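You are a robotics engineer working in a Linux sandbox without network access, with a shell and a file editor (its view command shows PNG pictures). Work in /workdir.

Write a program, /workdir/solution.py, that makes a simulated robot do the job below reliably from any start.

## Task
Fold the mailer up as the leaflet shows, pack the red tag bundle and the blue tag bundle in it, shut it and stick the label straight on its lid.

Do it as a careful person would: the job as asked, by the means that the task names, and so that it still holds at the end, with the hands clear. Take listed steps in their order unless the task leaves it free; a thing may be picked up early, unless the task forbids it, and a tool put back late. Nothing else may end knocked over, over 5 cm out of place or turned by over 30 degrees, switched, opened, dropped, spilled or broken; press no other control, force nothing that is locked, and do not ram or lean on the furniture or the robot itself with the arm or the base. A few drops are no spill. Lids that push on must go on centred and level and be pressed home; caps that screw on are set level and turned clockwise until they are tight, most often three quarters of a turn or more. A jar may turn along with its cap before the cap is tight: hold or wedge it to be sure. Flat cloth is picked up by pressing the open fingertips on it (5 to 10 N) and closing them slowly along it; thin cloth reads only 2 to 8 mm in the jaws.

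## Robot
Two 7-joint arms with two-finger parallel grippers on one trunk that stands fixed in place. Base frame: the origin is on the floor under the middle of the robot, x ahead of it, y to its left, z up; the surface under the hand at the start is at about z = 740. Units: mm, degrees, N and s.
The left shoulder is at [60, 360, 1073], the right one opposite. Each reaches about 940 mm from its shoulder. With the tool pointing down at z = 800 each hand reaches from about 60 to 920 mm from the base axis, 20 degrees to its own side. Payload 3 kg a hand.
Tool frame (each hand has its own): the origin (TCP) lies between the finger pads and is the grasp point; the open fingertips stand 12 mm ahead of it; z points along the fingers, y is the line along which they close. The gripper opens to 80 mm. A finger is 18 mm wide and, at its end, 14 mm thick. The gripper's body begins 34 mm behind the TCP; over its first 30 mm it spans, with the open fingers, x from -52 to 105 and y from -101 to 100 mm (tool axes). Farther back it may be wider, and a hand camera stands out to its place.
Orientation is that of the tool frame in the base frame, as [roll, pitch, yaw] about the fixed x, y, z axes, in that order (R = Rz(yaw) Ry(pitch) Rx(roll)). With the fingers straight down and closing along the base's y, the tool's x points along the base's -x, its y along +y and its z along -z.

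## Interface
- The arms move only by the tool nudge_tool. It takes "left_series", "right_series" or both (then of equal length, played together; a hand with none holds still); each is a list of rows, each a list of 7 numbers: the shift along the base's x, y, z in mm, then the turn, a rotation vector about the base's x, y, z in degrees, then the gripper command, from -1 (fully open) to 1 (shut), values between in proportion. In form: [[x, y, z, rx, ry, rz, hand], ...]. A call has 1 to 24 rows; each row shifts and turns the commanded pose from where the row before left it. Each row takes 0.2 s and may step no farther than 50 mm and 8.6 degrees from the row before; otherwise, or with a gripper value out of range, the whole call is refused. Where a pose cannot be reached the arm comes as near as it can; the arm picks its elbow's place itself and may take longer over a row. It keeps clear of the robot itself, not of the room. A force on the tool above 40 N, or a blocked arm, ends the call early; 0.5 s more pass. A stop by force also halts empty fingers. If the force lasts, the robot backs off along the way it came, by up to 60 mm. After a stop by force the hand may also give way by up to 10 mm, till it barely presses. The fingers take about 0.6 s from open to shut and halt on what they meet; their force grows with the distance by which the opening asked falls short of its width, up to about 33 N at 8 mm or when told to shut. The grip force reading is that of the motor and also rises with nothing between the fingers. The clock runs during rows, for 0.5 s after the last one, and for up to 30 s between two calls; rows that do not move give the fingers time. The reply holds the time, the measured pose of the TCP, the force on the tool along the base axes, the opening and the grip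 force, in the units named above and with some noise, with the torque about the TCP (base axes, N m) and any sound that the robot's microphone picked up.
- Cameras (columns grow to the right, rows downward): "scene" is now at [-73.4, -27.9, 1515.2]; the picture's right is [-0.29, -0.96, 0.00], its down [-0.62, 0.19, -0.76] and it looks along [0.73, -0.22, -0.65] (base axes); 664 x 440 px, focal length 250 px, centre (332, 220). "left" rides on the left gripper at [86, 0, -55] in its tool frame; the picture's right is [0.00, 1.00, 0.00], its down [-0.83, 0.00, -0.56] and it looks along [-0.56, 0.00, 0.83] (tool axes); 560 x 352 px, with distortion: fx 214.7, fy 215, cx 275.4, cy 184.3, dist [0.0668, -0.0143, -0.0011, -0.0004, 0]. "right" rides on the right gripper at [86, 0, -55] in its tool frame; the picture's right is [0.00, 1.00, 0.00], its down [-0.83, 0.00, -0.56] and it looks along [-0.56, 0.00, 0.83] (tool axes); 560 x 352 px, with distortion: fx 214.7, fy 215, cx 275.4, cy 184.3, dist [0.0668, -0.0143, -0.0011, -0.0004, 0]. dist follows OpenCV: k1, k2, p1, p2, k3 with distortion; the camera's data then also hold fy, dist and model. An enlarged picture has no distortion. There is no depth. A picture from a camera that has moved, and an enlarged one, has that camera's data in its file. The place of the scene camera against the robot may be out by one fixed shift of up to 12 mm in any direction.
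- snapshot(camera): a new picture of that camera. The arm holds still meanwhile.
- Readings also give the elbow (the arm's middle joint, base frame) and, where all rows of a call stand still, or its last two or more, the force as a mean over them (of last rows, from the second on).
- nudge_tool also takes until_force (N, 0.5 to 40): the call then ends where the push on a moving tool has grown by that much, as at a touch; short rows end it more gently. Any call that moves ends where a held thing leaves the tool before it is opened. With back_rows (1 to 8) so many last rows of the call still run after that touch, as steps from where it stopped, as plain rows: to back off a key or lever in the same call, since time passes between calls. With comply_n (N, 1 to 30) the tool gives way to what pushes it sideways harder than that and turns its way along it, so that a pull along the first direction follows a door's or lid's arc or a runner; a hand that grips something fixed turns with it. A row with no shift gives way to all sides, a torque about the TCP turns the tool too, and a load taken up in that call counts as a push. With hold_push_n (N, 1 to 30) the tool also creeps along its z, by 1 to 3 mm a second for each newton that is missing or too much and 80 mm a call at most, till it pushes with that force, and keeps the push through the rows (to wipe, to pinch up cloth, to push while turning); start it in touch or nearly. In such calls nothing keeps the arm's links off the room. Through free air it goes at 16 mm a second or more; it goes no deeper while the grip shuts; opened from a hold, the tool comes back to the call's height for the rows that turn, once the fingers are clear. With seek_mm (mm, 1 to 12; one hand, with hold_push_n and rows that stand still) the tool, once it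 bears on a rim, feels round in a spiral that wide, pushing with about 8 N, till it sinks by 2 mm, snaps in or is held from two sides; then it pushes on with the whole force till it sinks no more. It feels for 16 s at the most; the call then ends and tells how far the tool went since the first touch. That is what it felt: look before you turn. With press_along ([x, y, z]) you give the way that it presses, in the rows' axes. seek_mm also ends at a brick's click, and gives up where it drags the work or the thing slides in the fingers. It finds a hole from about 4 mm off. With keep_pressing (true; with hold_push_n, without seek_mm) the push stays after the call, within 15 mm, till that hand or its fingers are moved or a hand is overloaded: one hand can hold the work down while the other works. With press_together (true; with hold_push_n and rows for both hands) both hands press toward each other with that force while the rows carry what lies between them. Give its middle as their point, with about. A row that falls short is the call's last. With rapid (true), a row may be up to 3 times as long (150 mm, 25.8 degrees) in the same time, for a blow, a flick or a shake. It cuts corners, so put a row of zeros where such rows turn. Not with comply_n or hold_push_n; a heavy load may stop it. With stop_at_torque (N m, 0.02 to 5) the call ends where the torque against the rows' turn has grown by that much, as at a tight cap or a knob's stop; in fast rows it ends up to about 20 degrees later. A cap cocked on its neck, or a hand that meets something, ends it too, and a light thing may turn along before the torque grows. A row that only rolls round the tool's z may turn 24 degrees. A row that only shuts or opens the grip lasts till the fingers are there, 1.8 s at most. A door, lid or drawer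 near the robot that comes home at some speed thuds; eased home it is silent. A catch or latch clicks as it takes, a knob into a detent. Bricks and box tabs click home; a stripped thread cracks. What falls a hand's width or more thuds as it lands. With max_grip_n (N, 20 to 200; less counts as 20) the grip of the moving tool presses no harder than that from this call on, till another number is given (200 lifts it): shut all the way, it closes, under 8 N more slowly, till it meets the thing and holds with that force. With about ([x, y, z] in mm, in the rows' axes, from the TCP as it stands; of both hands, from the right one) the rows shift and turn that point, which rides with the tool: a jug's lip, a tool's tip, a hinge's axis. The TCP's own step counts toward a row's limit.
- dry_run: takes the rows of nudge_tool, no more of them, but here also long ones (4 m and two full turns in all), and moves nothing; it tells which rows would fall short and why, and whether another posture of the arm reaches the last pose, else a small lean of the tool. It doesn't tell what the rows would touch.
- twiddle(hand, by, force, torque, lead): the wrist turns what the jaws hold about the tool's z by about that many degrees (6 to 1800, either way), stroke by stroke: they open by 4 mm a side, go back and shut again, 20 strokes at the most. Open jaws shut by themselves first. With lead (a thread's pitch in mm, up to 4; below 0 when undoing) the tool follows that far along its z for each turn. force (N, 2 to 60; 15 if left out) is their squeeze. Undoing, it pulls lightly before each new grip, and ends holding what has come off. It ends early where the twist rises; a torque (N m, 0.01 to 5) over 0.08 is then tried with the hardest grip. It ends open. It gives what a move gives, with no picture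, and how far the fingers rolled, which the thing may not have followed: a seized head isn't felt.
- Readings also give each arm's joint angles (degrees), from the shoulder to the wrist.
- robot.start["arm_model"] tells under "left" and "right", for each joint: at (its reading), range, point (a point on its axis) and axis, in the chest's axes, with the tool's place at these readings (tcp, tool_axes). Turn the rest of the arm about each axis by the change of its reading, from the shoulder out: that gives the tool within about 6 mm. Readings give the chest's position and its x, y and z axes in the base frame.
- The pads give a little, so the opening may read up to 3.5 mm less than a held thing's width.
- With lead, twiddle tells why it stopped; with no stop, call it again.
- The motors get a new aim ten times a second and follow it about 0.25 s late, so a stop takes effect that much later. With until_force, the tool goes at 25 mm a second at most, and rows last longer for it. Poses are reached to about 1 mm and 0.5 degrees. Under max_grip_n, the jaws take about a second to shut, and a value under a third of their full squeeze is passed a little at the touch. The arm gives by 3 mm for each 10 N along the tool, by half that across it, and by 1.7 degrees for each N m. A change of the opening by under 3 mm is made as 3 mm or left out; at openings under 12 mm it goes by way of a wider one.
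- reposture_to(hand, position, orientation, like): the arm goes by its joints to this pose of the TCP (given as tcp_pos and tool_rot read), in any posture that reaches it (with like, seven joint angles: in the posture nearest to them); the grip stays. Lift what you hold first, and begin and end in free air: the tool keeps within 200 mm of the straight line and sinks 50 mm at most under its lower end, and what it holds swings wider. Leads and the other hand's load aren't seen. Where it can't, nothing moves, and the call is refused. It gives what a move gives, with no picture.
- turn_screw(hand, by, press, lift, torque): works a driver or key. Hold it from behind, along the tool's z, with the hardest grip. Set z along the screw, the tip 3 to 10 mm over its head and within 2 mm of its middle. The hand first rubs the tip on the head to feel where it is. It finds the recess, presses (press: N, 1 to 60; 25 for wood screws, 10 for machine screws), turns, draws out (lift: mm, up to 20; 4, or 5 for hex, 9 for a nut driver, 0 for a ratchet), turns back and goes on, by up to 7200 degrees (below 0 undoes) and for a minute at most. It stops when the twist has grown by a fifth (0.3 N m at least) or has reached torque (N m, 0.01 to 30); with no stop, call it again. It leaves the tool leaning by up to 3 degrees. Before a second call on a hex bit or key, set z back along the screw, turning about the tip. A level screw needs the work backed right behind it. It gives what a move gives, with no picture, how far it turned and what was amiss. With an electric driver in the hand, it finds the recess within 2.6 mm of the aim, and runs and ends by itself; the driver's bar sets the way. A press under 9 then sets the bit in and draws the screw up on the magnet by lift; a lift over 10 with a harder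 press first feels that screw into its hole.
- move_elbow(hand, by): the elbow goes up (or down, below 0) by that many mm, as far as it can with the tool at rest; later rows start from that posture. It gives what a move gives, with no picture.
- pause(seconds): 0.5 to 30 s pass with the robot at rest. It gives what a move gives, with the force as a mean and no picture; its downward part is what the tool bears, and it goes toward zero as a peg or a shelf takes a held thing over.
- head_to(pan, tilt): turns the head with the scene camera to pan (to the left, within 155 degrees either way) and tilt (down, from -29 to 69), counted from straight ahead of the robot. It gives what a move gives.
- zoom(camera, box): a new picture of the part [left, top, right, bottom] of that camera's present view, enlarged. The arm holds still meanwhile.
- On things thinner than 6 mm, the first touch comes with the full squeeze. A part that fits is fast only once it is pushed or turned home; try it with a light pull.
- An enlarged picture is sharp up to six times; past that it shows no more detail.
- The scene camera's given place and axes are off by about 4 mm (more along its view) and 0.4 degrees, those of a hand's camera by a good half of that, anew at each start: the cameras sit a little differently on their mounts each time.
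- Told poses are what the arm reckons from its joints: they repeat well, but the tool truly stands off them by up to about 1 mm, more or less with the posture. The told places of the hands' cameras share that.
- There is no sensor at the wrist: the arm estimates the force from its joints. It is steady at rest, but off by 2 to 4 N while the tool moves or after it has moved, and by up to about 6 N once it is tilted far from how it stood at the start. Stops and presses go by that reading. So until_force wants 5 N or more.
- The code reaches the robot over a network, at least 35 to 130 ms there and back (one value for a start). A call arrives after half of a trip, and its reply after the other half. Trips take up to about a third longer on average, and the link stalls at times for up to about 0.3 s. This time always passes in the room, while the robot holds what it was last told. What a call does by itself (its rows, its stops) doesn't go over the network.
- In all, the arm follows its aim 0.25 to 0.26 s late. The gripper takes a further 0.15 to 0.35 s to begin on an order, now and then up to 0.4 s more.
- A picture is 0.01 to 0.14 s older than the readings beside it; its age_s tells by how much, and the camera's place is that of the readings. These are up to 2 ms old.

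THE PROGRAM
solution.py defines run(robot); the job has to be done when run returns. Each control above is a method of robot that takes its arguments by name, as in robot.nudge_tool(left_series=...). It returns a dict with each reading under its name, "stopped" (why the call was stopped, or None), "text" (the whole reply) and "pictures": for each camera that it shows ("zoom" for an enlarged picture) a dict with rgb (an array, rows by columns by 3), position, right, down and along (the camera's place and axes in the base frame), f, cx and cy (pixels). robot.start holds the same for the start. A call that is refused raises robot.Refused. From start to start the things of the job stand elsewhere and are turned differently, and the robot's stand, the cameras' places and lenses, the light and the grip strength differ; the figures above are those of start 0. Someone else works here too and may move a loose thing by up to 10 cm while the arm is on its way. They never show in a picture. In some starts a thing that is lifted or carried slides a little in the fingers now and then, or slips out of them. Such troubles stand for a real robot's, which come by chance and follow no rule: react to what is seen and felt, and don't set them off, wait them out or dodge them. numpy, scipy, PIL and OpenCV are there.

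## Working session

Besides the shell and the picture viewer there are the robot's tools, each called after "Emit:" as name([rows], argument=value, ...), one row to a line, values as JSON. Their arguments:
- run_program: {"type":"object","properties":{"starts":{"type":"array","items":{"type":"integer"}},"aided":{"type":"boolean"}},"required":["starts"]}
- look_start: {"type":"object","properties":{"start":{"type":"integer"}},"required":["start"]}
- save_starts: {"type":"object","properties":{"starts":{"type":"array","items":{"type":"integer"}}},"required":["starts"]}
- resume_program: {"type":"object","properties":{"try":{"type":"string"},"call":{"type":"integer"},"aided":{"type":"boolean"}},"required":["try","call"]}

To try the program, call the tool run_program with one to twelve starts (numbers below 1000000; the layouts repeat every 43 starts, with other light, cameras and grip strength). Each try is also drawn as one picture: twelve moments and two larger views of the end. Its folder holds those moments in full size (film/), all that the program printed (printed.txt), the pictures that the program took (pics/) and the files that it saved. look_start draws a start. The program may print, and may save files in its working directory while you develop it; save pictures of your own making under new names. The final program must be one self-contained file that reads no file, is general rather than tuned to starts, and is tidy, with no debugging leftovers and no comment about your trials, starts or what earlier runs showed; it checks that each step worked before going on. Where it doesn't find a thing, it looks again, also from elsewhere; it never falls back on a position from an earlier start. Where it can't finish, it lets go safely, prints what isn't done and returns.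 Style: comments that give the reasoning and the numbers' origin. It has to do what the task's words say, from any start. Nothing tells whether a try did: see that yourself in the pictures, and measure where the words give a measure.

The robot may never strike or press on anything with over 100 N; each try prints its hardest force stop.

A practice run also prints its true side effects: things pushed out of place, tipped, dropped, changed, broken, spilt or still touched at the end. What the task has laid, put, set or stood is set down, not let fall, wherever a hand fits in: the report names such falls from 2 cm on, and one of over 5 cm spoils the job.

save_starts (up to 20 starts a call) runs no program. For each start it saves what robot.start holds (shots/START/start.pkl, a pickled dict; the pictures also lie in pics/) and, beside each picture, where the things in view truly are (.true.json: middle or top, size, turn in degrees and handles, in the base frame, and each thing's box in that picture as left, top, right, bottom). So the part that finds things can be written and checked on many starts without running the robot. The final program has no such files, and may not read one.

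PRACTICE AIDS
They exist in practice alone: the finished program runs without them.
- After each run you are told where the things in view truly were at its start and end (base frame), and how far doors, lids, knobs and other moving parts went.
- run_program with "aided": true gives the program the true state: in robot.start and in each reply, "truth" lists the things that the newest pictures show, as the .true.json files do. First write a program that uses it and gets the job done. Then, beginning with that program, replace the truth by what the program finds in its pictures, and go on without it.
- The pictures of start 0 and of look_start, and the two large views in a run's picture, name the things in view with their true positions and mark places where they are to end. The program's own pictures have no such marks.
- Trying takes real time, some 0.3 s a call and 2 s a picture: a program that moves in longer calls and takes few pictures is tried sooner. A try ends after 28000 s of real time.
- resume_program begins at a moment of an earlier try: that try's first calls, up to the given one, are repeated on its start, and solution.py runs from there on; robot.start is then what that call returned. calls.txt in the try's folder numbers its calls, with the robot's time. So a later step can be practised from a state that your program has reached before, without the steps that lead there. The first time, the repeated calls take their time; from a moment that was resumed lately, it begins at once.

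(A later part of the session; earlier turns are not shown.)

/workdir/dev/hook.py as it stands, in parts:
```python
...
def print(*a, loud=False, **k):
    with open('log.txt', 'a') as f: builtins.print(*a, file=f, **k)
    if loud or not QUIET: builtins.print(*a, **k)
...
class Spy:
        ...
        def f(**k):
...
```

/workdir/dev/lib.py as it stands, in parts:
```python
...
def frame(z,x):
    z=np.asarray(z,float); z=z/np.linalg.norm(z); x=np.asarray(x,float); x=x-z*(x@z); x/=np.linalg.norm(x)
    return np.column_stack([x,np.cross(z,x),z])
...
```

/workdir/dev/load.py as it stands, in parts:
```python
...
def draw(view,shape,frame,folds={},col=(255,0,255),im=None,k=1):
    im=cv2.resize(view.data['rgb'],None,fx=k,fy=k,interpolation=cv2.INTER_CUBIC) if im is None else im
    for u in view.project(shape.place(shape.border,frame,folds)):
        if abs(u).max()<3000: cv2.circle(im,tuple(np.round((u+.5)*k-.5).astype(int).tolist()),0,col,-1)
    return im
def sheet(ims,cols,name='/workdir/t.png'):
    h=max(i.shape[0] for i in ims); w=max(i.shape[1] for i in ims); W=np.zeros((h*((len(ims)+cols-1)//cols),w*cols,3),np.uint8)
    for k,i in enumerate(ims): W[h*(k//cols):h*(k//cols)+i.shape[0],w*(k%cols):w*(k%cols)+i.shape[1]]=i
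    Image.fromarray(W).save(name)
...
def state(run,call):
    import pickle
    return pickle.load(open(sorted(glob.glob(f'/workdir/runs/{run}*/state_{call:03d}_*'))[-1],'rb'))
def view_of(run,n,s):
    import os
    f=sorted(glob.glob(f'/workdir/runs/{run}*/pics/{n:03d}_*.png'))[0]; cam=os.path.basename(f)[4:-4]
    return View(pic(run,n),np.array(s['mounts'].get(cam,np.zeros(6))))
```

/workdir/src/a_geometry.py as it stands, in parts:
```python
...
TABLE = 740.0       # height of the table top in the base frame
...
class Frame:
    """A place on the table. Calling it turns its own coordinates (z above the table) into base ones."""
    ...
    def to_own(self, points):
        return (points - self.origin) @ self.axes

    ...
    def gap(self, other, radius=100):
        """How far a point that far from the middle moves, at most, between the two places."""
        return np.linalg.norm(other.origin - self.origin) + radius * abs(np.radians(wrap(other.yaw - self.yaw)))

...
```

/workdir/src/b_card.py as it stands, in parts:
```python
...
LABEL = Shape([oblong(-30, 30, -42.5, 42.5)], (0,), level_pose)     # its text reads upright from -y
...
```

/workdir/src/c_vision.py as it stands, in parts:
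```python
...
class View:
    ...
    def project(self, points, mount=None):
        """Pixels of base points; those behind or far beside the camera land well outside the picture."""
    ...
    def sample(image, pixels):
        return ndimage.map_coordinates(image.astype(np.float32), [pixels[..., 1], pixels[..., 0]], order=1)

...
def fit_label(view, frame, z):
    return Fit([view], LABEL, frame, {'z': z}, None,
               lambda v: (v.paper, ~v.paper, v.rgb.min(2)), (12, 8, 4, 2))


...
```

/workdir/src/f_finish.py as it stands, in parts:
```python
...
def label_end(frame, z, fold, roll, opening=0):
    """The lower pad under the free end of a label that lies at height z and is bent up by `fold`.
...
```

```bash
cd /workdir; cat src/f_finish.py; cat dev/hook.py; cat dev/b.sh
```

```text
def lid_lines(lid, tuck):
    """(y, z) of the tuck flap's crease and the directions of lid and flap, with the lid `lid` degrees open."""
    along_lid, along_flap = np.array([-cos(lid), sin(lid)]), np.array([-cos(lid - tuck), sin(lid - tuck)])
    return np.array([DEPTH, RIM]) + LID * along_lid, along_lid, along_flap


def flap_pinch(box, lid, tuck, opening=0, distance=40):
    crease, _, along_flap = lid_lines(lid, tuck)
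    y, z = crease + distance * along_flap
    return Section(box(20, 0), box.way(0, -1), box.way(1, 0)).pose(-y, z, 90 - lid + tuck, opening, pitch=10)


def span(box, lid, tuck, on_lid=40, opening=None, roll=None):
    """The rear fingertip on the lid, `on_lid` from the flap's crease, and the front one 25 mm down the flap."""
    crease, along_lid, along_flap = lid_lines(lid, tuck)
    rear = crease - on_lid * along_lid + HALF_CARD * along_lid[::-1] * (1, -1)
    gap = rear - (crease + 25 * along_flap + HALF_CARD * along_flap[::-1] * (1, -1))
    opening = np.hypot(*gap) if opening is None else opening
    roll = np.degrees(np.arctan2(gap[1], gap[0])) if roll is None else roll
    return Section(box(0, 0), box.way(0, -1), box.way(1, 0)).pose(
        -rear[0], rear[1], roll, opening, -opening / 2, TIP + 9 * sin(12), pitch=12)


LABEL_PITCH = -45   # the wrist leans to the left: off the wall, and bent enough however the feeder is turned
LABEL_X = 20.5      # the leaflet shows the label this far right of the lid's middle
LID_TOP = RIM + HALF_CARD


def label_end(frame, z, fold, roll, opening=0):
    """The lower pad under the free end of a label that lies at height z and is bent up by `fold`.

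    The label bends 28 mm from that end, which rests 11 mm up the pad.
    """
    section = Section(frame(0, -14.2, z - HALF_CARD), frame.way(0, 1), frame.way(1, 0))
    return section.arc(28.3, fold, -roll, opening, -opening / 2, TIP - 11, pitch=LABEL_PITCH)


def label_slope(frame, z, slope, roll):
    """The same pinch on a label that touches only with its far edge and rises from there by `slope`."""
    section = Section(frame(0, 42.5, z - HALF_CARD), frame.way(0, 1), frame.way(1, 0))
    return section.arc(85, slope, -roll, 0, 0, TIP - 11, pitch=LABEL_PITCH)


class Job(Folding):
    """Shutting and labelling, and the order of it all."""

    def anchor(self):
        """Hold the box down with the left fingertips on the outer edge of its left wall, clear of the lid."""
        arms = self.arms
        for _ in range(3):
            self.set_wings()
            # With less lean the two wrists meet; with more, the box creeps out from under the fingertips.
            axes = downward(self.box.way(-1, 0), self.box.way(-1, 0), 38)
            at = lambda z: Pose(self.box(-WIDTH, 0, z), axes, 76).backed(TIP)
            arms.swing_to('left', at(130).shifted(self.box.way(-40, 0)), AT_ANCHOR)
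            arms.settle('left', at(68))
            if self.unmoved('right'):
                arms.go('left', [at(52)] * 2, step=3)       # presses with about 15 N
                return
            self.weigh_anchor()
        raise Trouble('the box does not stay in its place')

    def weigh_anchor(self):
        self.arms.go('left', [self.arms.aim['left'].raised(z) for z in (22, 112)])

    def crease_tuck(self):
        """Fold the tuck flap forward. The lid leans back meanwhile, which spares the wrist that much roll."""
        arms = self.arms
        self.anchor()
        box = self.box
        arms.swing_to('right', flap_pinch(box, 90, 0, distance=110), AT_TUCK)
        arms.go('right', [flap_pinch(box, 90, 0, 60, 90), flap_pinch(box, 90, 0, 60)])
        arms.grip('right', 0)
        self.pinches('right', 'tuck flap')
        arms.go('right', [flap_pinch(box, 90 + 50 * fold / 107, fold) for fold in steps(0, 107, 7)])
        arms.wait(2)
        arms.go('right', [flap_pinch(box, np.interp(fold, (62, 107), (90, 140)), fold) for fold in steps(107, 62, 7)]
                + [flap_pinch(box, 90, 62, 30)] * 3 + [flap_pinch(box, 96, 62, 50, 85)])
        self.folds.update(lid=-14, tuck=57)
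        self.weigh_anchor()
        self.rest('right')
        self.rest('left')

    def lower_lid(self):
        """Draw the lid forward, bend the tuck flap in between two fingertips, feed it behind the front wall."""
        arms, box, bent = self.arms, self.box, 120
        pull, first = lambda lid: span(box, lid, 60, 9, 80, -15), 102 - self.folds['lid']
        arms.swing_to('right', pull(114).raised(70), (18, 32, 0, 92, 16, 60, -65))
        arms.go('right', [pull(first).raised(40)] + [pull(lid) for lid in (first, *steps(first, 43, 5))])
        arms.go('right', [span(box, 42, 45, opening=80), span(box, 42, 45)])
        arms.go('right', [span(box, np.interp(tuck, (45, bent), (42, 35)), tuck) for tuck in steps(45, bent, 6)])
        arms.go('right', [span(box, lid, bent) for lid in steps(35, 21, 2)])
        # The flap's tip is 13 mm in. The front finger swings off it while the rear one takes the lid on down.
        press = lambda lid: span(box, lid, bent, opening=np.interp(lid, (4, 12), (20, 54)),
                                 roll=np.interp(lid, (2, 15, 21), (0, -18, 12)))
        arms.go('right', [press(21)] * 2 + [press(lid) for lid in (*steps(21, 15, 1.5), *steps(15, -4, 2))])
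        arms.go('right', press(0).raised(15))

    def shut(self):
        arms = self.arms
        for _ in range(3):
            self.anchor()
            jammed = True
            with contextlib.suppress(Trouble):
                self.lower_lid()
                jammed = False
            arms.go('right', [arms.aim['right'].opened(70).raised(z) for z in (0, 0, 150)])
            self.weigh_anchor()
            self.rest('left')
            arms.go('right', [self.over_flap('right', 230)] * 2)
            # A lid whose flap has missed springs far up. The last 10 degrees do not show in the outline.
            view = arms.look('right')
            fit = max((Fit([view], MAILER, self.box, {**self.folds, 'lid': lid, 'tuck': 90}, {'lid': 15, 'tuck': 15})
                       for lid in (80, 60, 40, 20)), key=Fit.merit)
            self.box, self.folds = fit.frame, fit.folds
            if self.folds['lid'] > 72 and not jammed:
                self.folds.update(lid=90, tuck=90)
                return
        raise Trouble('the lid does not stay shut')

    def find_label(self):
        """Look at the label from above; if it is not there, look for it anew."""
        for _ in range(2):
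            self.rest('right')
            self.arms.go('right', [Pose(self.label(0, -20, 200), downward(-Y), 80)] * 2)
            found = see_label(self.arms.look('right'))
            self.rest('right')
            self.label = found or self.seek('label', see_label)
            if found:
                return

    def take_label(self):
        """Lift the label's free end on the lower pad till it lies flat there, pinch it and peel the label off."""
        arms, roll = self.arms, 30
        lift = lambda fold, opening: label_end(self.label, FEEDER_HEIGHT, fold, roll, opening)
        for _ in range(4):
            self.find_label()
            outside = lift(-15, 60).shifted(self.label.way(0, -25))
            arms.swing_to('right', outside.raised(55), arms.roomy_posture('right', outside.raised(35)))
            check = fit_label(arms.look('right'), self.label, FEEDER_HEIGHT)
            if check.support < 10 or check.frame.gap(self.label, 40) > 10:      # it has been moved meanwhile
                continue
            arms.settle('right', outside)
            arms.go('right', [lift(fold, 60) for fold in (-15, *steps(-15, 90 - roll, 8))], step=8)
            arms.go('right', [lift(90 - roll, opening) for opening in (52, 44, 36, 28, 20, 12, 4, 0, 0, 0, 0)])
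            arms.go('right', [label_slope(self.label, FEEDER_HEIGHT, slope, roll) for slope in (22, 35, 50)], step=5)
            arms.go('right', [arms.aim['right'].shifted(self.label.way(0, -15, z)) for z in (25, 25)], step=10)
            view = arms.look('right')
            bed = np.array([self.label(x, y, FEEDER_HEIGHT) for x in range(-20, 21, 5) for y in range(10, 36, 5)])
            if view.sample(view.paper, view.project(bed)).mean() < .4:
                return
        raise Trouble('the label does not come off the feeder')

    def label_place(self):
        return Frame(*self.box(LABEL_X, 0)[:2], self.box.yaw)

    def bring_label(self):
        """Measure the box from above and hold the label over its place; the camera sees the label edge-on."""
        arms = self.arms
        for _ in range(3):
            arms.swing_to('right', self.over_flap('right', 220).shifted(self.box.way(-60, 0)), AT_REST)
            arms.wait(.5)
            self.measure('right')
            # At a roll of 58 degrees the low side of the hand just clears the table.
            over = label_slope(self.label_place(), LID_TOP + 30, 32, 58)
            arms.swing_to('right', over.raised(45), arms.roomy_posture('right', over))
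            arms.go('right', [over] * 2)
            if self.unmoved('right'):
                return
            arms.go('right', over.raised(100))
        raise Trouble('the box does not stay in its place')

    def stick_label(self):
        """Touch the lid with the label's far edge, roll the label down on it and get the pad off the glue."""
        arms, box, goal = self.arms, self.box, self.label_place()
        arms.settle('right', label_slope(goal, LID_TOP + 15, 37, 58))
        arms.go('right', [label_slope(goal, LID_TOP, slope, 58) for slope in steps(40, 20, 3)]
                + [label_end(goal, LID_TOP + z, 90 - roll, roll) for roll, z in ((52, 9), (46, 5), (40, 2), (40, 0))], step=3)
        # The glue holds on the pad about as well as on the lid. So the hand stands up until the free fingertip
        # holds the label down, and only then does the other finger draw away.
        arms.go('right', [label_end(goal, LID_TOP, 50, 40, opening) for opening in (0, 6, 12, 18, 24, 30, 30)]
                + [label_end(goal, LID_TOP, 50 - 22 * t, 40 - 45.5 * t, 30 + 10 * t) for t in steps(0, 1, .1)])
        holding = arms.aim['right']
        away = holding.axes[:, 1] * np.sign(holding.axes[:, 1] @ box.way(0, -1))
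        arms.go('right', [holding.shifted(away * (opening - 40) / 2).opened(opening) for opening in (*steps(40, 70, 3), 70, 70)])
        arms.go('right', [arms.aim['right'].raised(z) for z in (10, 25, 55, 85)])

    def smooth_label(self):
        """Press the label on at six places, with about 10 N each."""
        arms, box = self.arms, self.box
        press = lambda x, z, opening: Pose(box(LABEL_X + x, 0, LID_TOP + z + TIP), downward(box.way(1, 0)), opening)
        arms.swing_to('right', press(0, 85, 50), AT_REST)       # the elbow comes in from the wall
        for x, opening in ((-15, 50), (15, 50), (15, 0), (-15, 0)):
            arms.settle('right', press(x, 12, opening))
            arms.go('right', [press(x, -5, opening)] * 3 + [press(x, 12, opening)], step=3)
        arms.go('right', [self.over_flap('right', 150).shifted(box.way(-80, 0))] * 2)
        fit = fit_label(self.measure('right').views[0], self.label_place(), LID_TOP)
        self.rest('right')
        if fit.support < 20 or fit.frame.gap(self.label_place(), 50) > 15:
            raise Trouble('the label does not lie straight in its place')

    def let_go(self):
        """Set down a bundle that is still held, then open both hands and lift them clear."""
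        arms = self.arms
        failures = (Trouble, arms.robot.Refused)
        arms.sync(*HANDS)
        with contextlib.suppress(*failures):
            if self.holds_bundle():
                arms.feel('left', arms.aim['left'].raised(TABLE + TIP + 5 - arms.aim['left'].place[2]))
        for hand in HANDS:
            with contextlib.suppress(*failures):
                held = arms.aim[hand].opened(min(arms.opening(hand) + 20, 80))
                clear = held.backed(40)
                arms.go(hand, [held] * 4 + [clear, clear.raised(max(TABLE + 260 - clear.place[2], 0))], step=20)

    def plan(self):
        """The steps in the leaflet's order, each with the part of the job that it belongs to."""
        side = lambda hand: [(f'the {hand} wall', step, hand)
                             for step in (self.ears, self.raise_side, self.roll_side, self.lock_side)]
        return [('finding the things', self.survey), ('making room', self.park_bundles),
                *[('the front wall', step) for step in (self.get_hold, self.front_wall, self.take_lid, self.crease_front)],
                ('the back wall', self.back_wall), *side('right'), ('the left wall', self.change_sides), *side('left'),
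                ("the lid's wings", self.wings), ('the tuck flap', self.crease_tuck),
                ('packing the bundles', self.fill), ('shutting the lid', self.shut),
                *[('the label', step) for step in (self.take_label, self.bring_label, self.stick_label, self.smooth_label)]]


def run(robot):
    job = Job(robot)
    plan = job.plan()
    for done, (_, step, *arguments) in enumerate(plan):
        try:
            step(*arguments)
        except (Trouble, robot.Refused) as trouble:
            job.let_go()
            print(f"Stopped: {trouble}. Not done: {', '.join(dict.fromkeys(part for part, *_ in plan[done:]))}.")
            return


# ---- development hook
from PIL import Image
import pickle, sys
np.set_printoptions(precision=1, suppress=True, linewidth=160)
VERBOSE = 1
import builtins
QUIET = True
def print(*a, loud=False, **k):
    with open('log.txt', 'a') as f: builtins.print(*a, file=f, **k)
    if loud or not QUIET: builtins.print(*a, **k)
def _short(n): return ''.join(w[0] for w in n.split()[1:]).upper()
def _abbr(n): return ''.join(w[0] for w in n.split()).upper()
class Spy:
    def __init__(s, r): s.r = r; s.T = {}; s.fresh = {}; s.start = r.start; s.Refused = r.Refused; s.n = 0; s.pic = None; s.npic = 0; s.elb = (0, 0)
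    def __getattr__(s, name):
        def f(**k):
            r = getattr(s.r, name)(**k); s.n += 1
            if 'right_elbow' in r: s.elb = min(s.elb, (round(r['right_elbow'][1]), s.n))
            if name in ('snapshot', 'zoom'):
                s.fresh = {x['name']: x for x in r.get('truth', [])}; s.T.update(s.fresh); s.npic += 1
            odd = [l for l in r['text'].split('\n') if any(w in l for w in ('stopped in', 'heard', 'out of reach', 'short'))]
            if odd and VERBOSE:
                odd = ' / '.join(odd).replace('the force on the tool ', 'F ').replace('the commanded pose is now the measured one', '').replace('stopped in ', '')
                print('   !%d' % s.n, odd[:330], *([np.round(r['right_elbow'])] if 'blocked' in odd else []), loud=not any(w in odd for w in ('click, click', 'left the tool', 'as much as was asked')))
            return r
        return f
def _err(f, t): return '%.1f,%.1f,%.1f' % (*(f.axes.T @ (np.array([*t['centre'][:2], TABLE]) - f.origin))[:2], wrap(t['yaw'] - f.yaw, 180))
def _folds(spy): return ' '.join('%s=%.0f' % (_short(n), x['now']) for n, x in sorted(spy.fresh.items()) if abs(x.get('now', 0)) > 2.5 and n.startswith('mailer'))
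def instrument(job, spy):
    def wrapm(n):
        f = getattr(job, n)
        def w(*a, **k):
            r = f(*a, **k); t = spy.T.get('mailer'); tag = '%d %s%s' % (spy.n, n, ' ' + a[0][0] if a and isinstance(a[0], str) else '')
            if n == 'survey':
                print(tag, 'edge %.0f leaf %.0f' % (job.edge, job.leaflet), *[k[0] + ':' + _err(fr, spy.T[k]) for k, fr in (('mailer', job.box), ('label', job.label), ('red tag bundle', job.bundles['red']), ('blue tag bundle', job.bundles['blue'])) if k in spy.T])
            elif n == 'measure':
                print(' ', tag, 'err', t and _err(job.box, t), 'n%d b%.2f' % (r.support, r.bare), ' '.join('%s~%.0f' % (_abbr(k), job.folds[k.replace('_', ' ')]) for k in [x.replace('_', ' ') for x in k]), '|', _folds(spy))
            elif n == 'find_label': print(' ', tag, _err(job.label, spy.T['label']))
            elif n == 'unmoved': print(' ', tag, r)
            elif n == 'follow_blank': print(' ', tag, job.box, 'd%.0f' % r, t and _err(job.box, t))
            elif n == 'calibrate': print(tag, t and _err(job.box, t), *job.arms.mounts.values())
            elif n == 'take_bundle': t = spy.T.get(a[0] + ' tag bundle'); print(' ', tag, t and _err(job.bundles[a[0]], t), 'w%.1f' % job.arms.opening('left'))
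            else: print(tag, *(['q', np.round(job.arms.reply['right_joint angles'])] if n in ('crease_tuck', 'take_label') else [job.folds['lid']] if n == 'shut' else [(job.arms.pose(OTHER[a[0]]).place - holder(job.box, OTHER[a[0]]).place) @ job.box.axes] if n in ('ears', 'raise_side') else []), *(['elbow', spy.elb] if spy.elb[0] < -430 else [])); spy.elb = (0, 0)
            pickle.dump({k: v for k, v in job.__dict__.items() if k in ('edge', 'leaflet', 'folds')} | dict(model=job.arms.model, box=(job.box.x, job.box.y, job.box.yaw), label=(job.label.x, job.label.y, job.label.yaw), bundles={c: (b.x, b.y, b.yaw) for c, b in job.bundles.items()}, mounts={k: v.tolist() for k, v in job.arms.mounts.items()}, aim={h: (p.place.tolist(), p.axes.tolist(), p.opening) for h, p in job.arms.aim.items()}), open('state_%03d_%s.pkl' % (spy.n, n), 'wb'))
            return r
        w.step = n; setattr(job, n, w)
    for n in 'survey take_bundle park_bundles follow_blank calibrate measure hook_front get_hold front_wall take_lid crease_front back_wall renew_hold lift_flap ears raise_side roll_side lock_side change_sides wing wings bring_to_edge crease_tuck pack fill anchor put_back set_wings unmoved carry_box take_tuck shut find_label take_label bring_label stick_label smooth_label'.split(): wrapm(n)
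    go = job.arms.go
    def g(hand, way, **k):
        if k.get('until_force') == 35: wallpeek(job, hand, 'TAB %s %.1f' % (hand[0], way[0].opening))
        go(hand, way, **k)
    job.arms.go = g
def restore(job, st):
    job.edge, job.leaflet, job.folds = st['edge'], st['leaflet'], st['folds']
    job.arms.model = st.get('model') or job.arms.model
    job.box, job.label = Frame(*st['box']), Frame(*st['label']); job.bundles = {c: Frame(*b) for c, b in st['bundles'].items()}
    job.arms.mounts = {k: np.array(v) for k, v in st['mounts'].items()}
    job.arms.aim = {h: Pose(p, np.array(a), o) for h, (p, a, o) in st['aim'].items()}
def run(robot):
    spy = Spy(robot); job = Job(spy); instrument(job, spy)
    try: MAIN(job)
    except Trouble as e:
        import traceback
        print('TROUBLE', spy.n, e, [(f.name, f.lineno) for f in traceback.extract_tb(e.__traceback__) if f.name not in ('w', 'run', 'MAIN', 'go', 'move')], loud=True)
        for h in HANDS: print(h, job.box and job.box.to_own(job.arms.pose(h).place), job.arms.force(h), job.arms.opening(h), np.round(job.arms.reply[h + '_joint angles']), loud=True)
        for c in ('scene', 'left', 'right'): Image.fromarray(spy.snapshot(camera=c)['pictures'][c]['rgb']).save('p_end_%s.png' % c); print(_folds(spy))
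def MAIN(job):
    for _, f, *a in job.plan(): f(*a)
    summary(job)
def summary(job):
    spy = job.arms.robot; Image.fromarray(job.arms.look('right').data['rgb']).save('p_final.png'); T = spy.T; lid = T['mailer lid']; b = Frame(*lid['centre'][:2], job.box.yaw)
    print('END lid', lid['now'], 'label', _err(b, T['label']), T['label']['foot_top_z'], loud=True)
def peek(job, name=None, cams=('right',), r=200, hs='lr'):
    a = job.arms; spy = a.robot; o = []
    for h in HANDS:
        if h[0] in hs: o.append('%s %s e%s F%s w%.1f' % (h[0], job.box.to_own(a.pose(h).place), (a.pose(h).place - a.aim[h].place) @ job.box.axes, a.force(h) @ job.box.axes, a.opening(h)))
    F = {}
    for c in cams:
        if c == 'scene':
            if job.whole_view is None: job.whole_view = a.look('scene')
            v = a.zoom(job.whole_view, job.box(0, 0, 60), r)
        else: v = a.look(c)
        F.update(spy.fresh)
        if name: Image.fromarray(v.data['rgb']).save('p_%s_%s.png' % (name, c[0]))
    spy.fresh = F; t = F.get('mailer')
    print('  >', name, *o, '\n      ', _folds(spy), t and '@%s t%.0f' % (_err(job.box, t), t['tilt']))
def trace(job, cams=('right',), hs='r', only=None):
    f = job.arms.move; n = [0]
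    def w(*a, **k):
        try: f(*a, **k)
        finally:
            n[0] += 1
            if only is None or n[0] in only: peek(job, 't%02d' % n[0], cams, hs=hs)
    job.arms.move = w
def go_on(job, first, last=None):
    plan = job.plan(); names = [(' '.join([getattr(f, 'step', f.__name__), *[x for x in a if isinstance(x, str)]])) for _, f, *a in plan]
    for _, f, *a in plan[names.index(first):last and names.index(last) + 1]: f(*a)
def trace_all(job, cams=('left', 'right'), hs='lr'):
    n = [0]
    for name in ('move', 'swing_to'):
        def w(*a, f=getattr(job.arms, name), name=name, **k):
            try: f(*a, **k)
            finally:
                n[0] += 1; peek(job, 't%02d%s' % (n[0], name[0]), cams, hs=hs)
        setattr(job.arms, name, w)
def wallpeek(job, hand, tag):
    a = job.arms; spy = a.robot; a.look(hand); T = spy.fresh; g = lambda n: T['mailer %s %s' % (hand, n)]['now']
    try: o, t, i = g('outer wall'), g('wall top'), g('inner wall'); x = 88.3 + 57 * cos(o) + 6.7 * cos(o + t) + 57 * cos(o + t + i); s = 'O%.1f T%.1f I%.1f tab%.1f' % (o, t, i, x) + ''.join(' %s%.1f' % (n[7], T[n]['now']) for n in ('mailer back wall', 'mailer front wall', 'mailer lid') if n in T)
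    except KeyError: s = '?'
    p = job.box.to_own(a.pose(hand).place); print(' ', tag, 'z%.1f e%.1f' % (p[2], (a.pose(hand).place - a.aim[hand].place)[2]), 'F', a.force(hand) @ job.box.axes, 'w%.1f' % a.opening(hand), s)
def upto_home(job, hand):
    class Stop(Exception): pass
    f = job.arms.move; n = [0]
    def w(*a, **k):
        f(*a, **k); n[0] += 1
        if n[0] == 5: raise Stop
    job.arms.move = w
    try: job.roll_side(hand)
    except Stop: job.arms.move = f
    s = SIDE[hand]; section = Section(job.box(WIDTH * s, -8), job.box.way(-s, 0), job.box.way(0, -1))
    return lambda z, roll, opening: section.pose(-HALF_CARD, z, roll, opening, -4.75, -34)
def lab(job, tag, save=True):
    a=job.arms; v=a.look('right'); t=a.robot.fresh.get('label'); p=a.pose('right')
    print('  L',tag,job.box.to_own(p.place),'F',a.force('right')@job.box.axes,'w%.1f'%a.opening('right'),*(t and (job.box.to_own(np.array(t['centre'])),round(t['yaw']-job.box.yaw,1),t.get('tilt'),t['foot_top_z']) or ()))
    if save: Image.fromarray(v.data['rgb']).save('p_%s.png'%tag)
def trace_label(job, first=0):
    f = job.arms.move; n = [0]
    def w(*a, **k):
        f(*a, **k); n[0] += 1
        if n[0] >= first: lab(job, 't%02d' % n[0])
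    job.arms.move = w
def displace(job, x, y, yaw, tell=False):
    arms, start, goal = job.arms, job.box, Frame(x, y, yaw); keep = arms.aim['right']
    g = lambda box, opening=0, height=44: wall_grip(box, 'right', opening, height, -36)
    Arms.move(arms, right=[g(start, 30, 230), g(start, 30, 90), g(start, 30)] + [g(start)] * 4)
    Arms.move(arms, right=[g(start.toward(goal, t)) for t in steps(0, 1, .1)])
    Arms.move(arms, right=[g(goal, 30)] * 3 + [g(goal, 30, 230), keep])
    if tell: job.box = goal
def folds_line(job, tag, keys=('RLW', 'LLW', 'L', 'TF')):
    a = job.arms; spy = a.robot
    if job.whole_view is None: job.whole_view = a.look('scene')
    F = {}
    for c in ('right', 'left'): a.look(c); F.update(spy.fresh)
    a.zoom(job.whole_view, job.box(0, 0, 60), 200); F.update(spy.fresh); spy.fresh = F; t = F.get('mailer')
    print('  >', tag, job.box.to_own(a.pose('left').place), *[x for x in _folds(spy).split() if x.split('=')[0] in keys], t and '@' + _err(job.box, t))
def trace_folds(job):
    f = job.arms.move; n = [0]
    def w(*a, **k):
        try: f(*a, **k)
        finally: n[0] += 1; folds_line(job, n[0])
    job.arms.move = w
def trace_elbow(job, hand='right'):
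    f = job.arms.call
    def w(control, **k):
        r = f(control, **k)
        h = hand if hand != 'any' else k.get('hand') or ('left' if 'left_series' in k else 'right')
        if control != 'pause': print('  E', h[0], job.arms.robot.n, control[:5], np.round(r[h + '_elbow']), np.round(r[h + '_joint angles']), np.round(r[h + '_tcp_pos']))
        return r
    job.arms.call = w
def tip_test(job, hand='right', degs=(0, 1, 2, 4, 6.5)):
    arms, box, s, other = job.arms, job.box, SIDE[hand], OTHER[hand]; held = arms.aim[other]; spy = arms.robot
    for deg in degs:
        arms.go(other, [held.raised(.5).turned(box(-211 * s, 0), box.way(0, -s), deg)] * 2); r = arms.reply; arms.look(hand); T = spy.fresh
        print(deg, 'g%.1f w%.1f' % (r[other + '_gripper_force'], r[other + '_gripper_width']), 'F', arms.force(other) @ box.axes, 'T', (np.array(r[other + '_torque']) @ box.axes * 100).round(), box.to_own(np.array(T['mailer']['centre'])), box.to_own(np.array(T['mailer %s inner wall' % hand]['centre'])))
def trace_wall(job, hand, first=4):
    f = job.arms.move; n = [0]
    def w(*a, **k):
        try: f(*a, **k)
        finally:
            n[0] += 1
            if n[0] >= first: wallpeek(job, hand, n[0])
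    job.arms.move = w
#!/bin/bash
# b.sh                      : src + hook
# b.sh RUN CALL "code"      : resume with the state saved at that call
cd /workdir; cat src/[a-y]_*.py dev/hook.py > solution.py
if [ -n "$1" ]; then python3 - "$@" <<'P'
import sys,glob,pickle
f=sorted(glob.glob(f'/workdir/runs/{sys.argv[1]}*/state_{int(sys.argv[2]):03d}_*.pkl'))[-1]; st=pickle.load(open(f,'rb'))
import numpy as np
def plain(x):
    if isinstance(x,dict): return {k:plain(v) for k,v in x.items()}
    if isinstance(x,(list,tuple)): return [plain(v) for v in x]
    return 1e9 if x==np.inf else float(x)
open('/workdir/solution.py','a').write('QUIET=False\ndef MAIN(job):\n    restore(job,%r)\n    job.arms.robot.n=%s\n'%(plain(st),sys.argv[2])+''.join('    '+l+'\n' for l in sys.argv[3].split('\n')))
P
fi
python3 -m py_compile solution.py
```

```bash
cd /workdir; ls runs | tail -12; for s in 12 40; do echo == $s; tail -25 runs/162_start$s/log.txt; done; tail -32 runs/162_start12/calls.txt | cut -c1-200; ls runs/162_start12/pics | tail -20
```

```text
156_start42
157_start20
158_start37
159_start37
160_start37
161_start20
162_start12
162_start16
162_start27
162_start40
162_start42
162_start49
== 12
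  268 take_bundle r -0.2,1.8,0.2 w38.8
  271 measure l err 0.8,-1.5,-0.4 n144 b0.00  | FW=90 LFE=90 LIW=89 LWT=90 L=-13 RBE=90 RFE=90 RIW=90 RLW=89 ROW=90 RWT=90
276 pack r
  278 measure l err 0.1,-1.3,0.2 n216 b0.00  | BW=91 FW=90 LIW=89 LLW=90 LOW=90 LWT=90 L=-13 RIW=90 RLW=89 RWT=90 TF=59
  285 take_bundle b 0.6,1.4,-0.0 w37.4
  288 measure l err 0.5,-1.0,0.1 n145 b0.00  | FW=90 LBE=90 LFE=90 LIW=89 LLW=90 LOW=90 LWT=90 L=-13 RFE=90 RIW=90 RWT=90
293 pack b
  295 measure l err -0.3,-1.7,-0.0 n253 b0.00  | BW=91 FW=90 LIW=89 LLW=90 LWT=90 L=-13 RIW=90 RLW=89 ROW=90 RWT=90 TF=59
295 fill
  299 measure r err 1.3,0.3,0.2 n307 b0.00 RW~89 LW~90 L~-15 | BW=91 FW=90 LIW=89 LLW=90 LOW=90 LWT=90 L=-13 RIW=90 RLW=89 RWT=90 TF=59
300 put_back
300 set_wings
  303 unmoved r True
304 anchor
316 shut 90
  320 find_label 0.7,-1.9,-0.4
  326 find_label 0.4,-2.0,-0.5
  332 find_label 0.9,-2.1,-0.4
  338 find_label 0.6,-2.0,-0.4
TROUBLE 340 the label does not come off the feeder [('take_label', 1571)]
left [-451.4 -316.1  290. ] [-1.1 -0.7  0.9] 75.5 [-18. -18.   3. 145.   1.  53. -16.]
right [323.3 206.5 138.8] [-1.6 -1.   0.5] 79.9 [ -4.  28.   5. 115. -84.  48.  -8.]
RBE=90 RFE=90 RIW=90 RLW=89 ROW=90 RWT=90
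RBE=90 RFE=90 RIW=90 RLW=89 ROW=90 RWT=90
RBE=90 RFE=90 RIW=90 RLW=89 ROW=90 RWT=90
== 40
284 pack b
  286 measure l err 0.9,-1.1,0.7 n279 b0.00  | BW=91 FW=90 LIW=90 LLW=91 LWT=90 L=-18 RIW=89 RLW=87 ROW=90 RWT=90 TF=74
286 fill
  290 measure r err 2.3,-1.0,0.8 n242 b0.00 RW~87 LW~91 L~-19 | BW=91 FW=90 LIW=90 LLW=91 LOW=90 LWT=90 L=-18 RIW=89 RLW=87 RWT=90 TF=74
293 carry_box
  295 measure r err 2.0,-1.0,0.3 n252 b0.00 RW~88 LW~91 L~-21 | BW=90 FW=90 LIW=90 LLW=91 LWT=90 L=-18 RIW=90 RLW=87 ROW=90 RWT=90 TF=74
296 put_back
296 set_wings
  299 unmoved r True
300 anchor
312 shut 90
  316 find_label 0.4,-2.7,0.5
   !321 row 8 (right hand): F passed its limit at 40 N (the readings are from after the stop); 
325 take_label q [-11.  19.  25. 127. -68.  68.   1.]
  328 measure r err 0.2,-2.4,0.1 n163 b0.00  | BW=91 FW=90 LWT=90 L=92 RBE=90 RFE=90 RIW=90 RLW=89 ROW=90 RWT=90 TF=88
  331 unmoved r True
331 bring_label
336 stick_label
  347 measure r err 1.0,-2.1,0.4 n199 b0.00  | BW=91 FW=89 LWT=90 L=92 RBE=90 RFE=90 RIW=90 RLW=89 ROW=90 RWT=90 TF=88
TROUBLE 348 the label does not lie straight in its place [('smooth_label', 1619)]
left [-485.4 -193.6  289.8] [ 0.3 -0.8 -0.5] 75.8 [-18. -18.   3. 145.   1.  53. -16.]
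right [296.3 112.9 290.4] [1.6 1.3 0.6] 55.8 [ -4. -21.   2. 147.   1.  54.  -2.]
RWT=90
ROW=90 RWT=90
ROW=90 RWT=90
312 644.6 s nudge_tool
313 646.0 s nudge_tool
314 649.0 s reposture_to
315 650.9 s nudge_tool
316 651.0 s snapshot
317 653.6 s reposture_to
318 656.8 s nudge_tool
319 657.0 s snapshot
320 660.2 s reposture_to
321 663.1 s reposture_to
322 663.3 s snapshot
323 666.2 s reposture_to
324 669.4 s nudge_tool
325 669.5 s snapshot
326 672.7 s reposture_to
327 675.6 s reposture_to
328 675.8 s snapshot
329 678.7 s reposture_to
330 681.9 s nudge_tool
331 682.1 s snapshot
332 685.3 s reposture_to
333 688.2 s reposture_to
334 688.4 s snapshot
335 691.3 s reposture_to
336 694.5 s nudge_tool
337 694.6 s snapshot
338 697.8 s reposture_to
339 700.8 s reposture_to
340 700.9 s snapshot
341 701.1 s snapshot
342 701.5 s snapshot
343 701.8 s snapshot
370_right.json
370_right.png
373_right.json
373_right.png
376_right.json
376_right.png
379_right.json
379_right.png
382_right.json
382_right.png
385_right.json
385_right.png
389_right.json
389_right.png
390_scene.json
390_scene.png
391_left.json
391_left.png
392_right.json
392_right.png
```

```bash
cd /workdir; cat dev/load.py dev/mont.py dev/ed.py; sed -n 305,345p runs/162_start40/calls.txt | cut -c1-220; ls runs/162_start40/pics | tail -14;  tail -20 runs/162_start49/log.txt
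```

```text
import sys,time; sys.path.insert(0,'/workdir/dev')
from util import *
import glob
for _f in sorted(glob.glob('/workdir/src/[a-y]_*.py')): exec(compile(open(_f).read(),_f,'exec'))
np.set_printoptions(precision=2,suppress=True,linewidth=170)
def draw(view,shape,frame,folds={},col=(255,0,255),im=None,k=1):
    im=cv2.resize(view.data['rgb'],None,fx=k,fy=k,interpolation=cv2.INTER_CUBIC) if im is None else im
    for u in view.project(shape.place(shape.border,frame,folds)):
        if abs(u).max()<3000: cv2.circle(im,tuple(np.round((u+.5)*k-.5).astype(int).tolist()),0,col,-1)
    return im
def sheet(ims,cols,name='/workdir/t.png'):
    h=max(i.shape[0] for i in ims); w=max(i.shape[1] for i in ims); W=np.zeros((h*((len(ims)+cols-1)//cols),w*cols,3),np.uint8)
    for k,i in enumerate(ims): W[h*(k//cols):h*(k//cols)+i.shape[0],w*(k%cols):w*(k%cols)+i.shape[1]]=i
    Image.fromarray(W).save(name)
def pic(run,n,cam=None):
    import glob,json
    from PIL import Image
    f=sorted(glob.glob(f'/workdir/runs/{run}*/pics/{n:03d}_{cam or "*"}.png'))[0]; d=json.load(open(f[:-3]+'json')); d['rgb']=np.array(Image.open(f).convert('RGB'))
    for k in('position','right','down','along'): d[k]=np.array(d[k],float)
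    return d
def state(run,call):
    import pickle
    return pickle.load(open(sorted(glob.glob(f'/workdir/runs/{run}*/state_{call:03d}_*'))[-1],'rb'))
def view_of(run,n,s):
    import os
    f=sorted(glob.glob(f'/workdir/runs/{run}*/pics/{n:03d}_*.png'))[0]; cam=os.path.basename(f)[4:-4]
    return View(pic(run,n),np.array(s['mounts'].get(cam,np.zeros(6))))
import sys,glob,os
from PIL import Image,ImageDraw
# mont.py run cols scale names...
run=sorted(glob.glob(f'/workdir/runs/{sys.argv[1]}*'))[-1]; cols=int(sys.argv[2]); sc=float(sys.argv[3])
names=sys.argv[4:]
fs=[]
for n in names: fs+=sorted(glob.glob(f'{run}/p_{n}.png'))
ims=[Image.open(f) for f in fs]
w=int(max(i.width for i in ims)*sc); h=int(max(i.height for i in ims)*sc)
W=Image.new('RGB',(w*cols,h*((len(ims)+cols-1)//cols)))
for k,(i,f) in enumerate(zip(ims,fs)):
    i=i.resize((int(i.width*sc),int(i.height*sc)),Image.LANCZOS); ImageDraw.Draw(i).text((4,2),os.path.basename(f)[2:-4],fill=(255,255,0)); W.paste(i,(w*(k%cols),h*(k//cols)))
W.save('/workdir/t.png')
def edit(f,*pairs):
    f='/workdir/'+f; s=open(f).read()
    for a,b in pairs:
        assert s.count(a)==1,(s.count(a),a); s=s.replace(a,b)
    open(f,'w').write(s)
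def between(f,a,b,new):
    f='/workdir/'+f; s=open(f).read(); i=s.index(a); j=s.index(b,i) if b else len(s); open(f,'w').write(s[:i]+new+s[j:])
305 663.4 s nudge_tool
306 667.2 s nudge_tool
307 668.1 s nudge_tool
308 670.7 s nudge_tool
309 672.1 s nudge_tool
310 675.3 s reposture_to
311 677.2 s nudge_tool
312 677.3 s snapshot
313 679.7 s reposture_to
314 683.0 s nudge_tool
315 683.1 s snapshot
316 686.2 s reposture_to
317 688.8 s reposture_to
318 688.9 s snapshot
319 690.8 s nudge_tool
320 694.2 s nudge_tool
321 696.3 s nudge_tool
322 698.3 s nudge_tool
323 701.4 s nudge_tool
324 702.9 s nudge_tool
325 703.0 s snapshot
326 705.5 s reposture_to
327 706.6 s pause
328 706.8 s snapshot
329 710.6 s reposture_to
330 711.9 s nudge_tool
331 712.0 s snapshot
332 713.1 s nudge_tool
333 718.0 s nudge_tool
334 722.5 s nudge_tool
335 726.1 s nudge_tool
336 727.5 s nudge_tool
337 729.7 s reposture_to
338 731.0 s nudge_tool
339 734.4 s nudge_tool
340 735.5 s nudge_tool
341 738.9 s nudge_tool
342 740.5 s nudge_tool
343 744.0 s nudge_tool
344 745.0 s nudge_tool
345 748.5 s nudge_tool
373_right.json
373_right.png
376_right.json
376_right.png
379_right.json
379_right.png
396_right.json
396_right.png
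398_scene.json
398_scene.png
399_left.json
399_left.png
400_right.json
400_right.png
  241 measure l err 0.8,2.0,0.1 n113 b0.00  | LBE=90 LFE=90 LIW=89 LOW=90 LWT=90 L=3 RBE=90 RWT=90
247 wing l
  251 unmoved l True
252 take_tuck l
  254 measure r err 1.2,-0.0,0.1 n124 b0.00  | LBE=90 LLW=87 LWT=90 L=3 RBE=90 RFE=90 RIW=89 ROW=90 RWT=90
260 wing r
261 wings
  265 measure r err -0.4,2.1,0.3 n242 b0.00 RW~89 LW~87 L~3 | BW=90 FW=90 LIW=89 LLW=87 LOW=90 LWT=90 RIW=89 RLW=88 RWT=90
266 put_back
266 set_wings
  269 unmoved r True
270 anchor
279 crease_tuck q [ -4. -21.   2. 147.   1.  54.  -2.]
  285 take_bundle r -0.5,0.9,0.3 w38.9
TROUBLE 287 the mailer is not as it should be by now [('fill', 939), ('pack', 914), ('measure', 793)]
left [ 29.9 -86.8  98. ] [-0.9 -0.9 -0.7] 38.9 [ 31.  25.  15. 124. -12.  32.  35.]
right [323.8  39.3 290. ] [ 0.1 -1.1  1.3] 50.0 [ -4. -21.   2. 147.   1.  54.  -2.]
BW=91 FW=90 LBE=90 LFE=90 LIW=89 LLW=87 LOW=90 LWT=90 RFE=90 RIW=89 RWT=90
BW=91 FW=90 LBE=90 LFE=90 LIW=89 LLW=87 LOW=90 LWT=90 RFE=90 RIW=89 RWT=90
BW=91 FW=90 LBE=90 LFE=90 LIW=89 LLW=87 LOW=90 LWT=90 RFE=90 RIW=89 RWT=90
```

```bash
cd /workdir; cat > dev/t1.py <<'E'
exec(open('/workdir/dev/load.py').read())
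ims=[]
s=state('162_start12',338)
for n in (385,389):
    v=view_of('162_start12',n,s); L=Frame(*s['label'])
    im=draw(v,LABEL,L,{'z':75}); f=fit_label(v,L,75); print(n,f.support,f.frame.gap(L,40),f.bare, v.data['position']); ims.append(draw(v,LABEL,f.frame,{'z':75},(0,255,255),im))
s=state('162_start40',316)
import os
print(sorted(os.listdir('/workdir/runs/162_start40/pics'))[-30:])
for n in (366,373,376,396):
  try:
    v=view_of('162_start40',n,s); L=Frame(*s['label'])
    im=draw(v,LABEL,L,{'z':75}); ims.append(im)
  except Exception as e: print(n,e)
sheet(ims,2)
E
python3 dev/t1.py
```

```text
385 56 0.004394716376058056 0.0 [ 713.4 -521.6  994.9]
389 0 0.0 0.25 [ 642.  -457.7  964.3]
['324_left.json', '324_left.png', '332_left.json', '332_left.png', '336_right.json', '336_right.png', '341_right.json', '341_right.png', '345_right.json', '345_right.png', '359_right.json', '359_right.png', '362_right.json', '362_right.png', '366_right.json', '366_right.png', '373_right.json', '373_right.png', '376_right.json', '376_right.png', '379_right.json', '379_right.png', '396_right.json', '396_right.png', '398_scene.json', '398_scene.png', '399_left.json', '399_left.png', '400_right.json', '400_right.png']
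```

View /workdir/t.png

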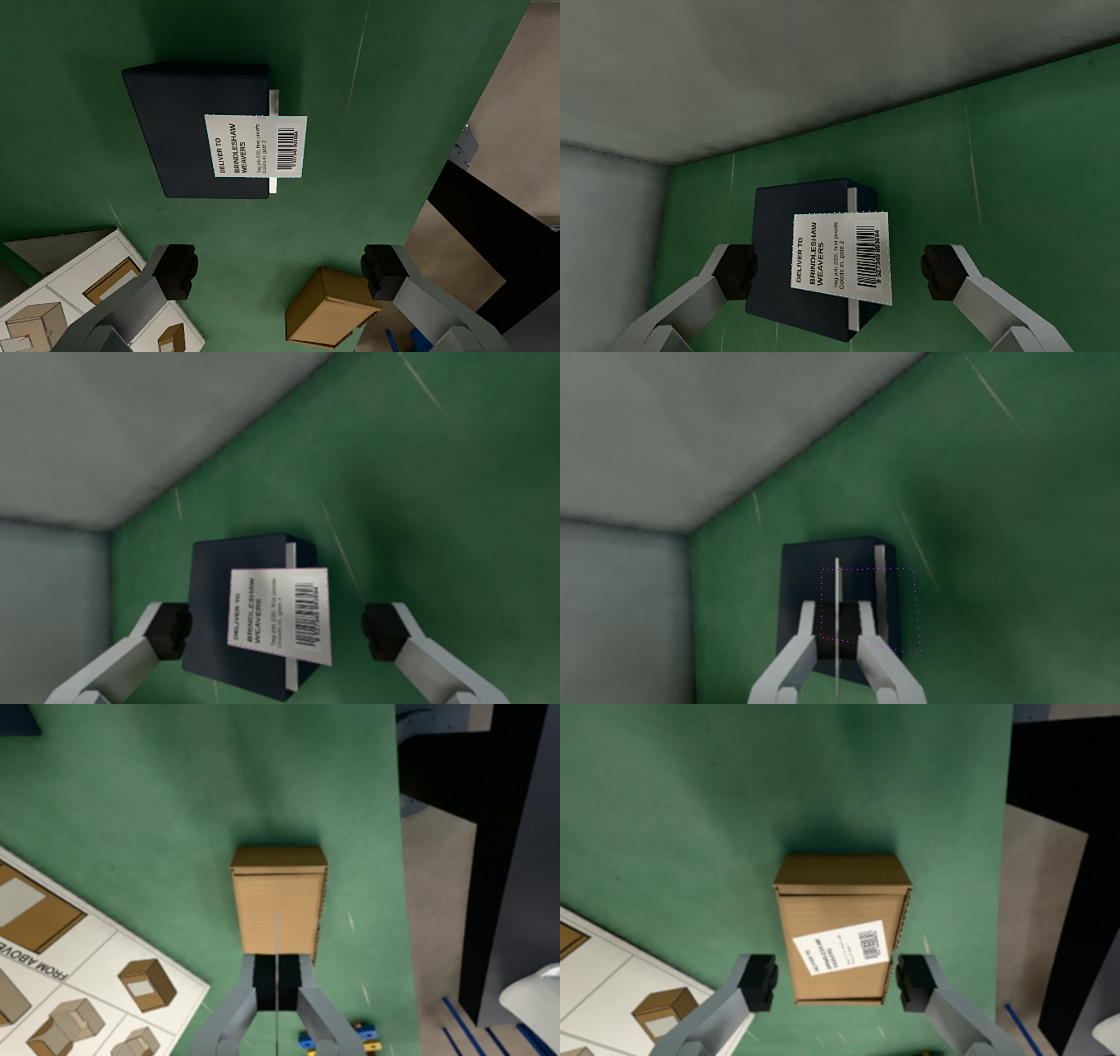

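```bash
cd /workdir; cat > dev/t1.py <<'E'
exec(open('/workdir/dev/load.py').read())
ims=[]
s=state('162_start12',338)
for n in (385,389):
    v=view_of('162_start12',n,s); L=Frame(*s['label'])
    r,g,b=np.moveaxis(v.rgb+6,2,0); red,blue=np.log(r/g),np.log(b/g)
    green=(red<-.12)&(blue<0)&(v.value>30); green&=g>=np.median(g[green]); print(np.median(red[green]),np.median(blue[green]))
    px=v.project(np.array([L(x,y,75) for x in (-25,25) for y in (-38,0,38)]))
    print(v.sample(red,px),v.sample(blue,px),v.sample(v.value,px))
    ims+= [np.dstack([v.paper*255,v.table*255,green*255]).astype(np.uint8)]
sheet(ims,2)
E
python3 dev/t1.py; cat runs/162_start40/printed.txt | cut -c1-300 | tail -12; ls runs/162_start40 | grep -v state
```

```text
-0.40060815 -0.32173964
[0.03 0.03 0.03 0.02 0.02 0.03] [-0.06 -0.06 -0.06 -0.05 -0.05 -0.06] [185.44 161.57 175.18 169.82 169.03 171.08]
-0.5497263 -0.39522526
[0.02 0.03 0.04 0.02 0.01 0.02] [-0.09 -0.09 -0.08 -0.06 -0.06 -0.06] [118.68 117.73 167.65 156.05 147.68 173.05]
   !187 row 8 (left hand): F passed its limit at 40 N (the readings are from after the stop); 
   !192 row 3 (left hand): F passed its limit at 40 N (the readings are from after the stop); 
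   !321 row 8 (right hand): F passed its limit at 40 N (the readings are from after the stop); 
TROUBLE 348 the label does not lie straight in its place [('smooth_label', 1619)]
left [-485.4 -193.6  289.8] [ 0.3 -0.8 -0.5] 75.8 [-18. -18.   3. 145.   1.  53. -16.]
right [296.3 112.9 290.4] [1.6 1.3 0.6] 55.8 [ -4. -21.   2. 147.   1.  54.  -2.]
calls.txt
film
film.png
log.txt
p_end_left.png
p_end_right.png
p_end_scene.png
pics
printed.txt
solution.py
```

View /workdir/t.png

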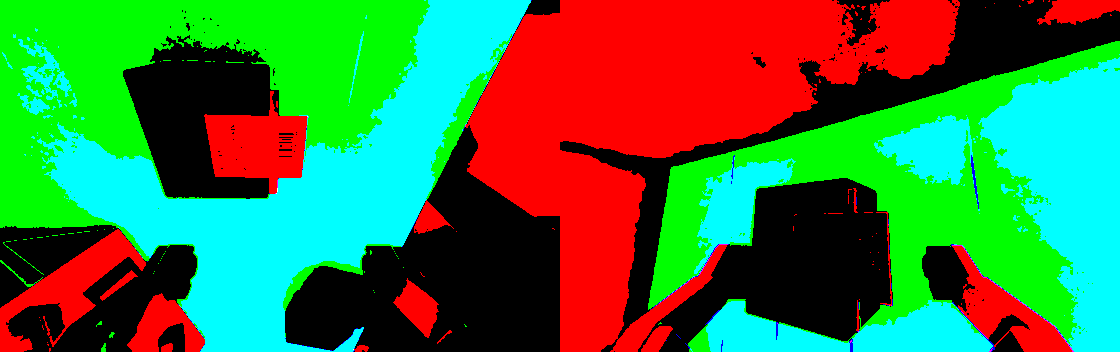

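```bash
cd /workdir; cat > dev/t1.py <<'E'
exec(open('/workdir/dev/load.py').read())
import pickle
s=state('162_start40',316); L=Frame(*s['label']); B=Frame(*s['box']); print(L,B)
for op in (60,30,0):
    p=label_end(L,75,60,30,op)
    for c in [(x,y,z) for x in (-52,30,105) for y in (-101,100) for z in (-34,-64,-110)]:
        w=p.place+p.axes@c
        if w[2]-TABLE<100: print(op,c,w-Z*TABLE,'box',B.to_own(w),'lab',L.to_own(w))
labs=pickle.load(open('/workdir/dev/labels.pkl','rb')); print(labs)
E
python3 dev/t1.py; ls runs/162_start40/film
```

```text
(608.7, -386.6) turned -109.5 (478.3, -53.9) turned -111.5
60 (-52, 100, -34) [ 550.42 -301.45   54.7 ] box [203.98 157.65  54.7 ] lab [-60.81 -83.31  54.7 ]
60 (-52, 100, -64) [ 547.49 -277.91   73.07] box [183.15 146.32  73.07] lab [-82.02 -93.91  73.07]
30 (-52, 100, -34) [ 538.17 -297.12   47.2 ] box [204.43 144.67  47.2 ] lab [-60.81 -96.3   47.2 ]
30 (-52, 100, -64) [ 535.25 -273.58   65.57] box [183.6  133.33  65.57] lab [ -82.02 -106.9    65.57]
30 (-52, 100, -110) [ 530.76 -237.49   93.74] box [151.66 115.95  93.74] lab [-114.55 -123.17   93.74]
30 (30, 100, -34) [ 491.51 -342.12   97.41] box [263.38 117.7   97.41] lab [  -2.83 -125.29   97.41]
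0 (-52, 100, -34) [ 525.93 -292.79   39.7 ] box [204.88 131.69  39.7 ] lab [ -60.81 -109.29   39.7 ]
0 (-52, 100, -64) [ 523.   -269.25   58.07] box [184.05 120.35  58.07] lab [ -82.02 -119.9    58.07]
0 (-52, 100, -110) [ 518.51 -233.16   86.24] box [152.11 102.97  86.24] lab [-114.55 -136.16   86.24]
0 (30, 100, -34) [ 479.26 -337.79   89.91] box [263.83 104.72  89.91] lab [  -2.83 -138.28   89.91]
{0: (594, -340, -71), 1: (648, -492, -115), 2: (677, -467, -72), 3: (659, -448, -98), 4: (657, -557, -91), 5: (613, -294, -110), 6: (405, -515, -73), 7: (555, -459, -71), 8: (498, -342, -102), 9: (728, -439, -119), 10: (638, -460, -109), 11: (686, -556, -75), 12: (730, -439, -91), 13: (753, -452, -121), 14: (474, -522, -96), 15: (668, -434, -115), 16: (579, -456, -55), 17: (795, -522, -74), 18: (539, -425, -73), 19: (675, -418, -94), 20: (637, -421, -64), 21: (560, -412, -80), 22: (590, -419, -106), 23: (595, -436, -70), 24: (559, -483, -64), 25: (591, -361, -103), 26: (488, -504, -115), 27: (439, -499, -62), 28: (506, -463, -108), 29: (725, -357, -51), 30: (497, -407, -81), 31: (608, -415, -101), 32: (772, -404, -94), 33: (650, -345, -120), 34: (650, -268, -83), 35: (618, -477, -61), 36: (563, -539, -69), 37: (598, -354, -58), 38: (624, -447, -115), 39: (515, -558, -86), 40: (606, -386, -109), 41: (595, -363, -110), 42: (420, -399, -106)}
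00_0s.png
01_35s.png
02_63s.png
03_101s.png
04_132s.png
05_193s.png
06_246s.png
07_344s.png
08_426s.png
09_586s.png
10_686s.png
11_753s.png
```

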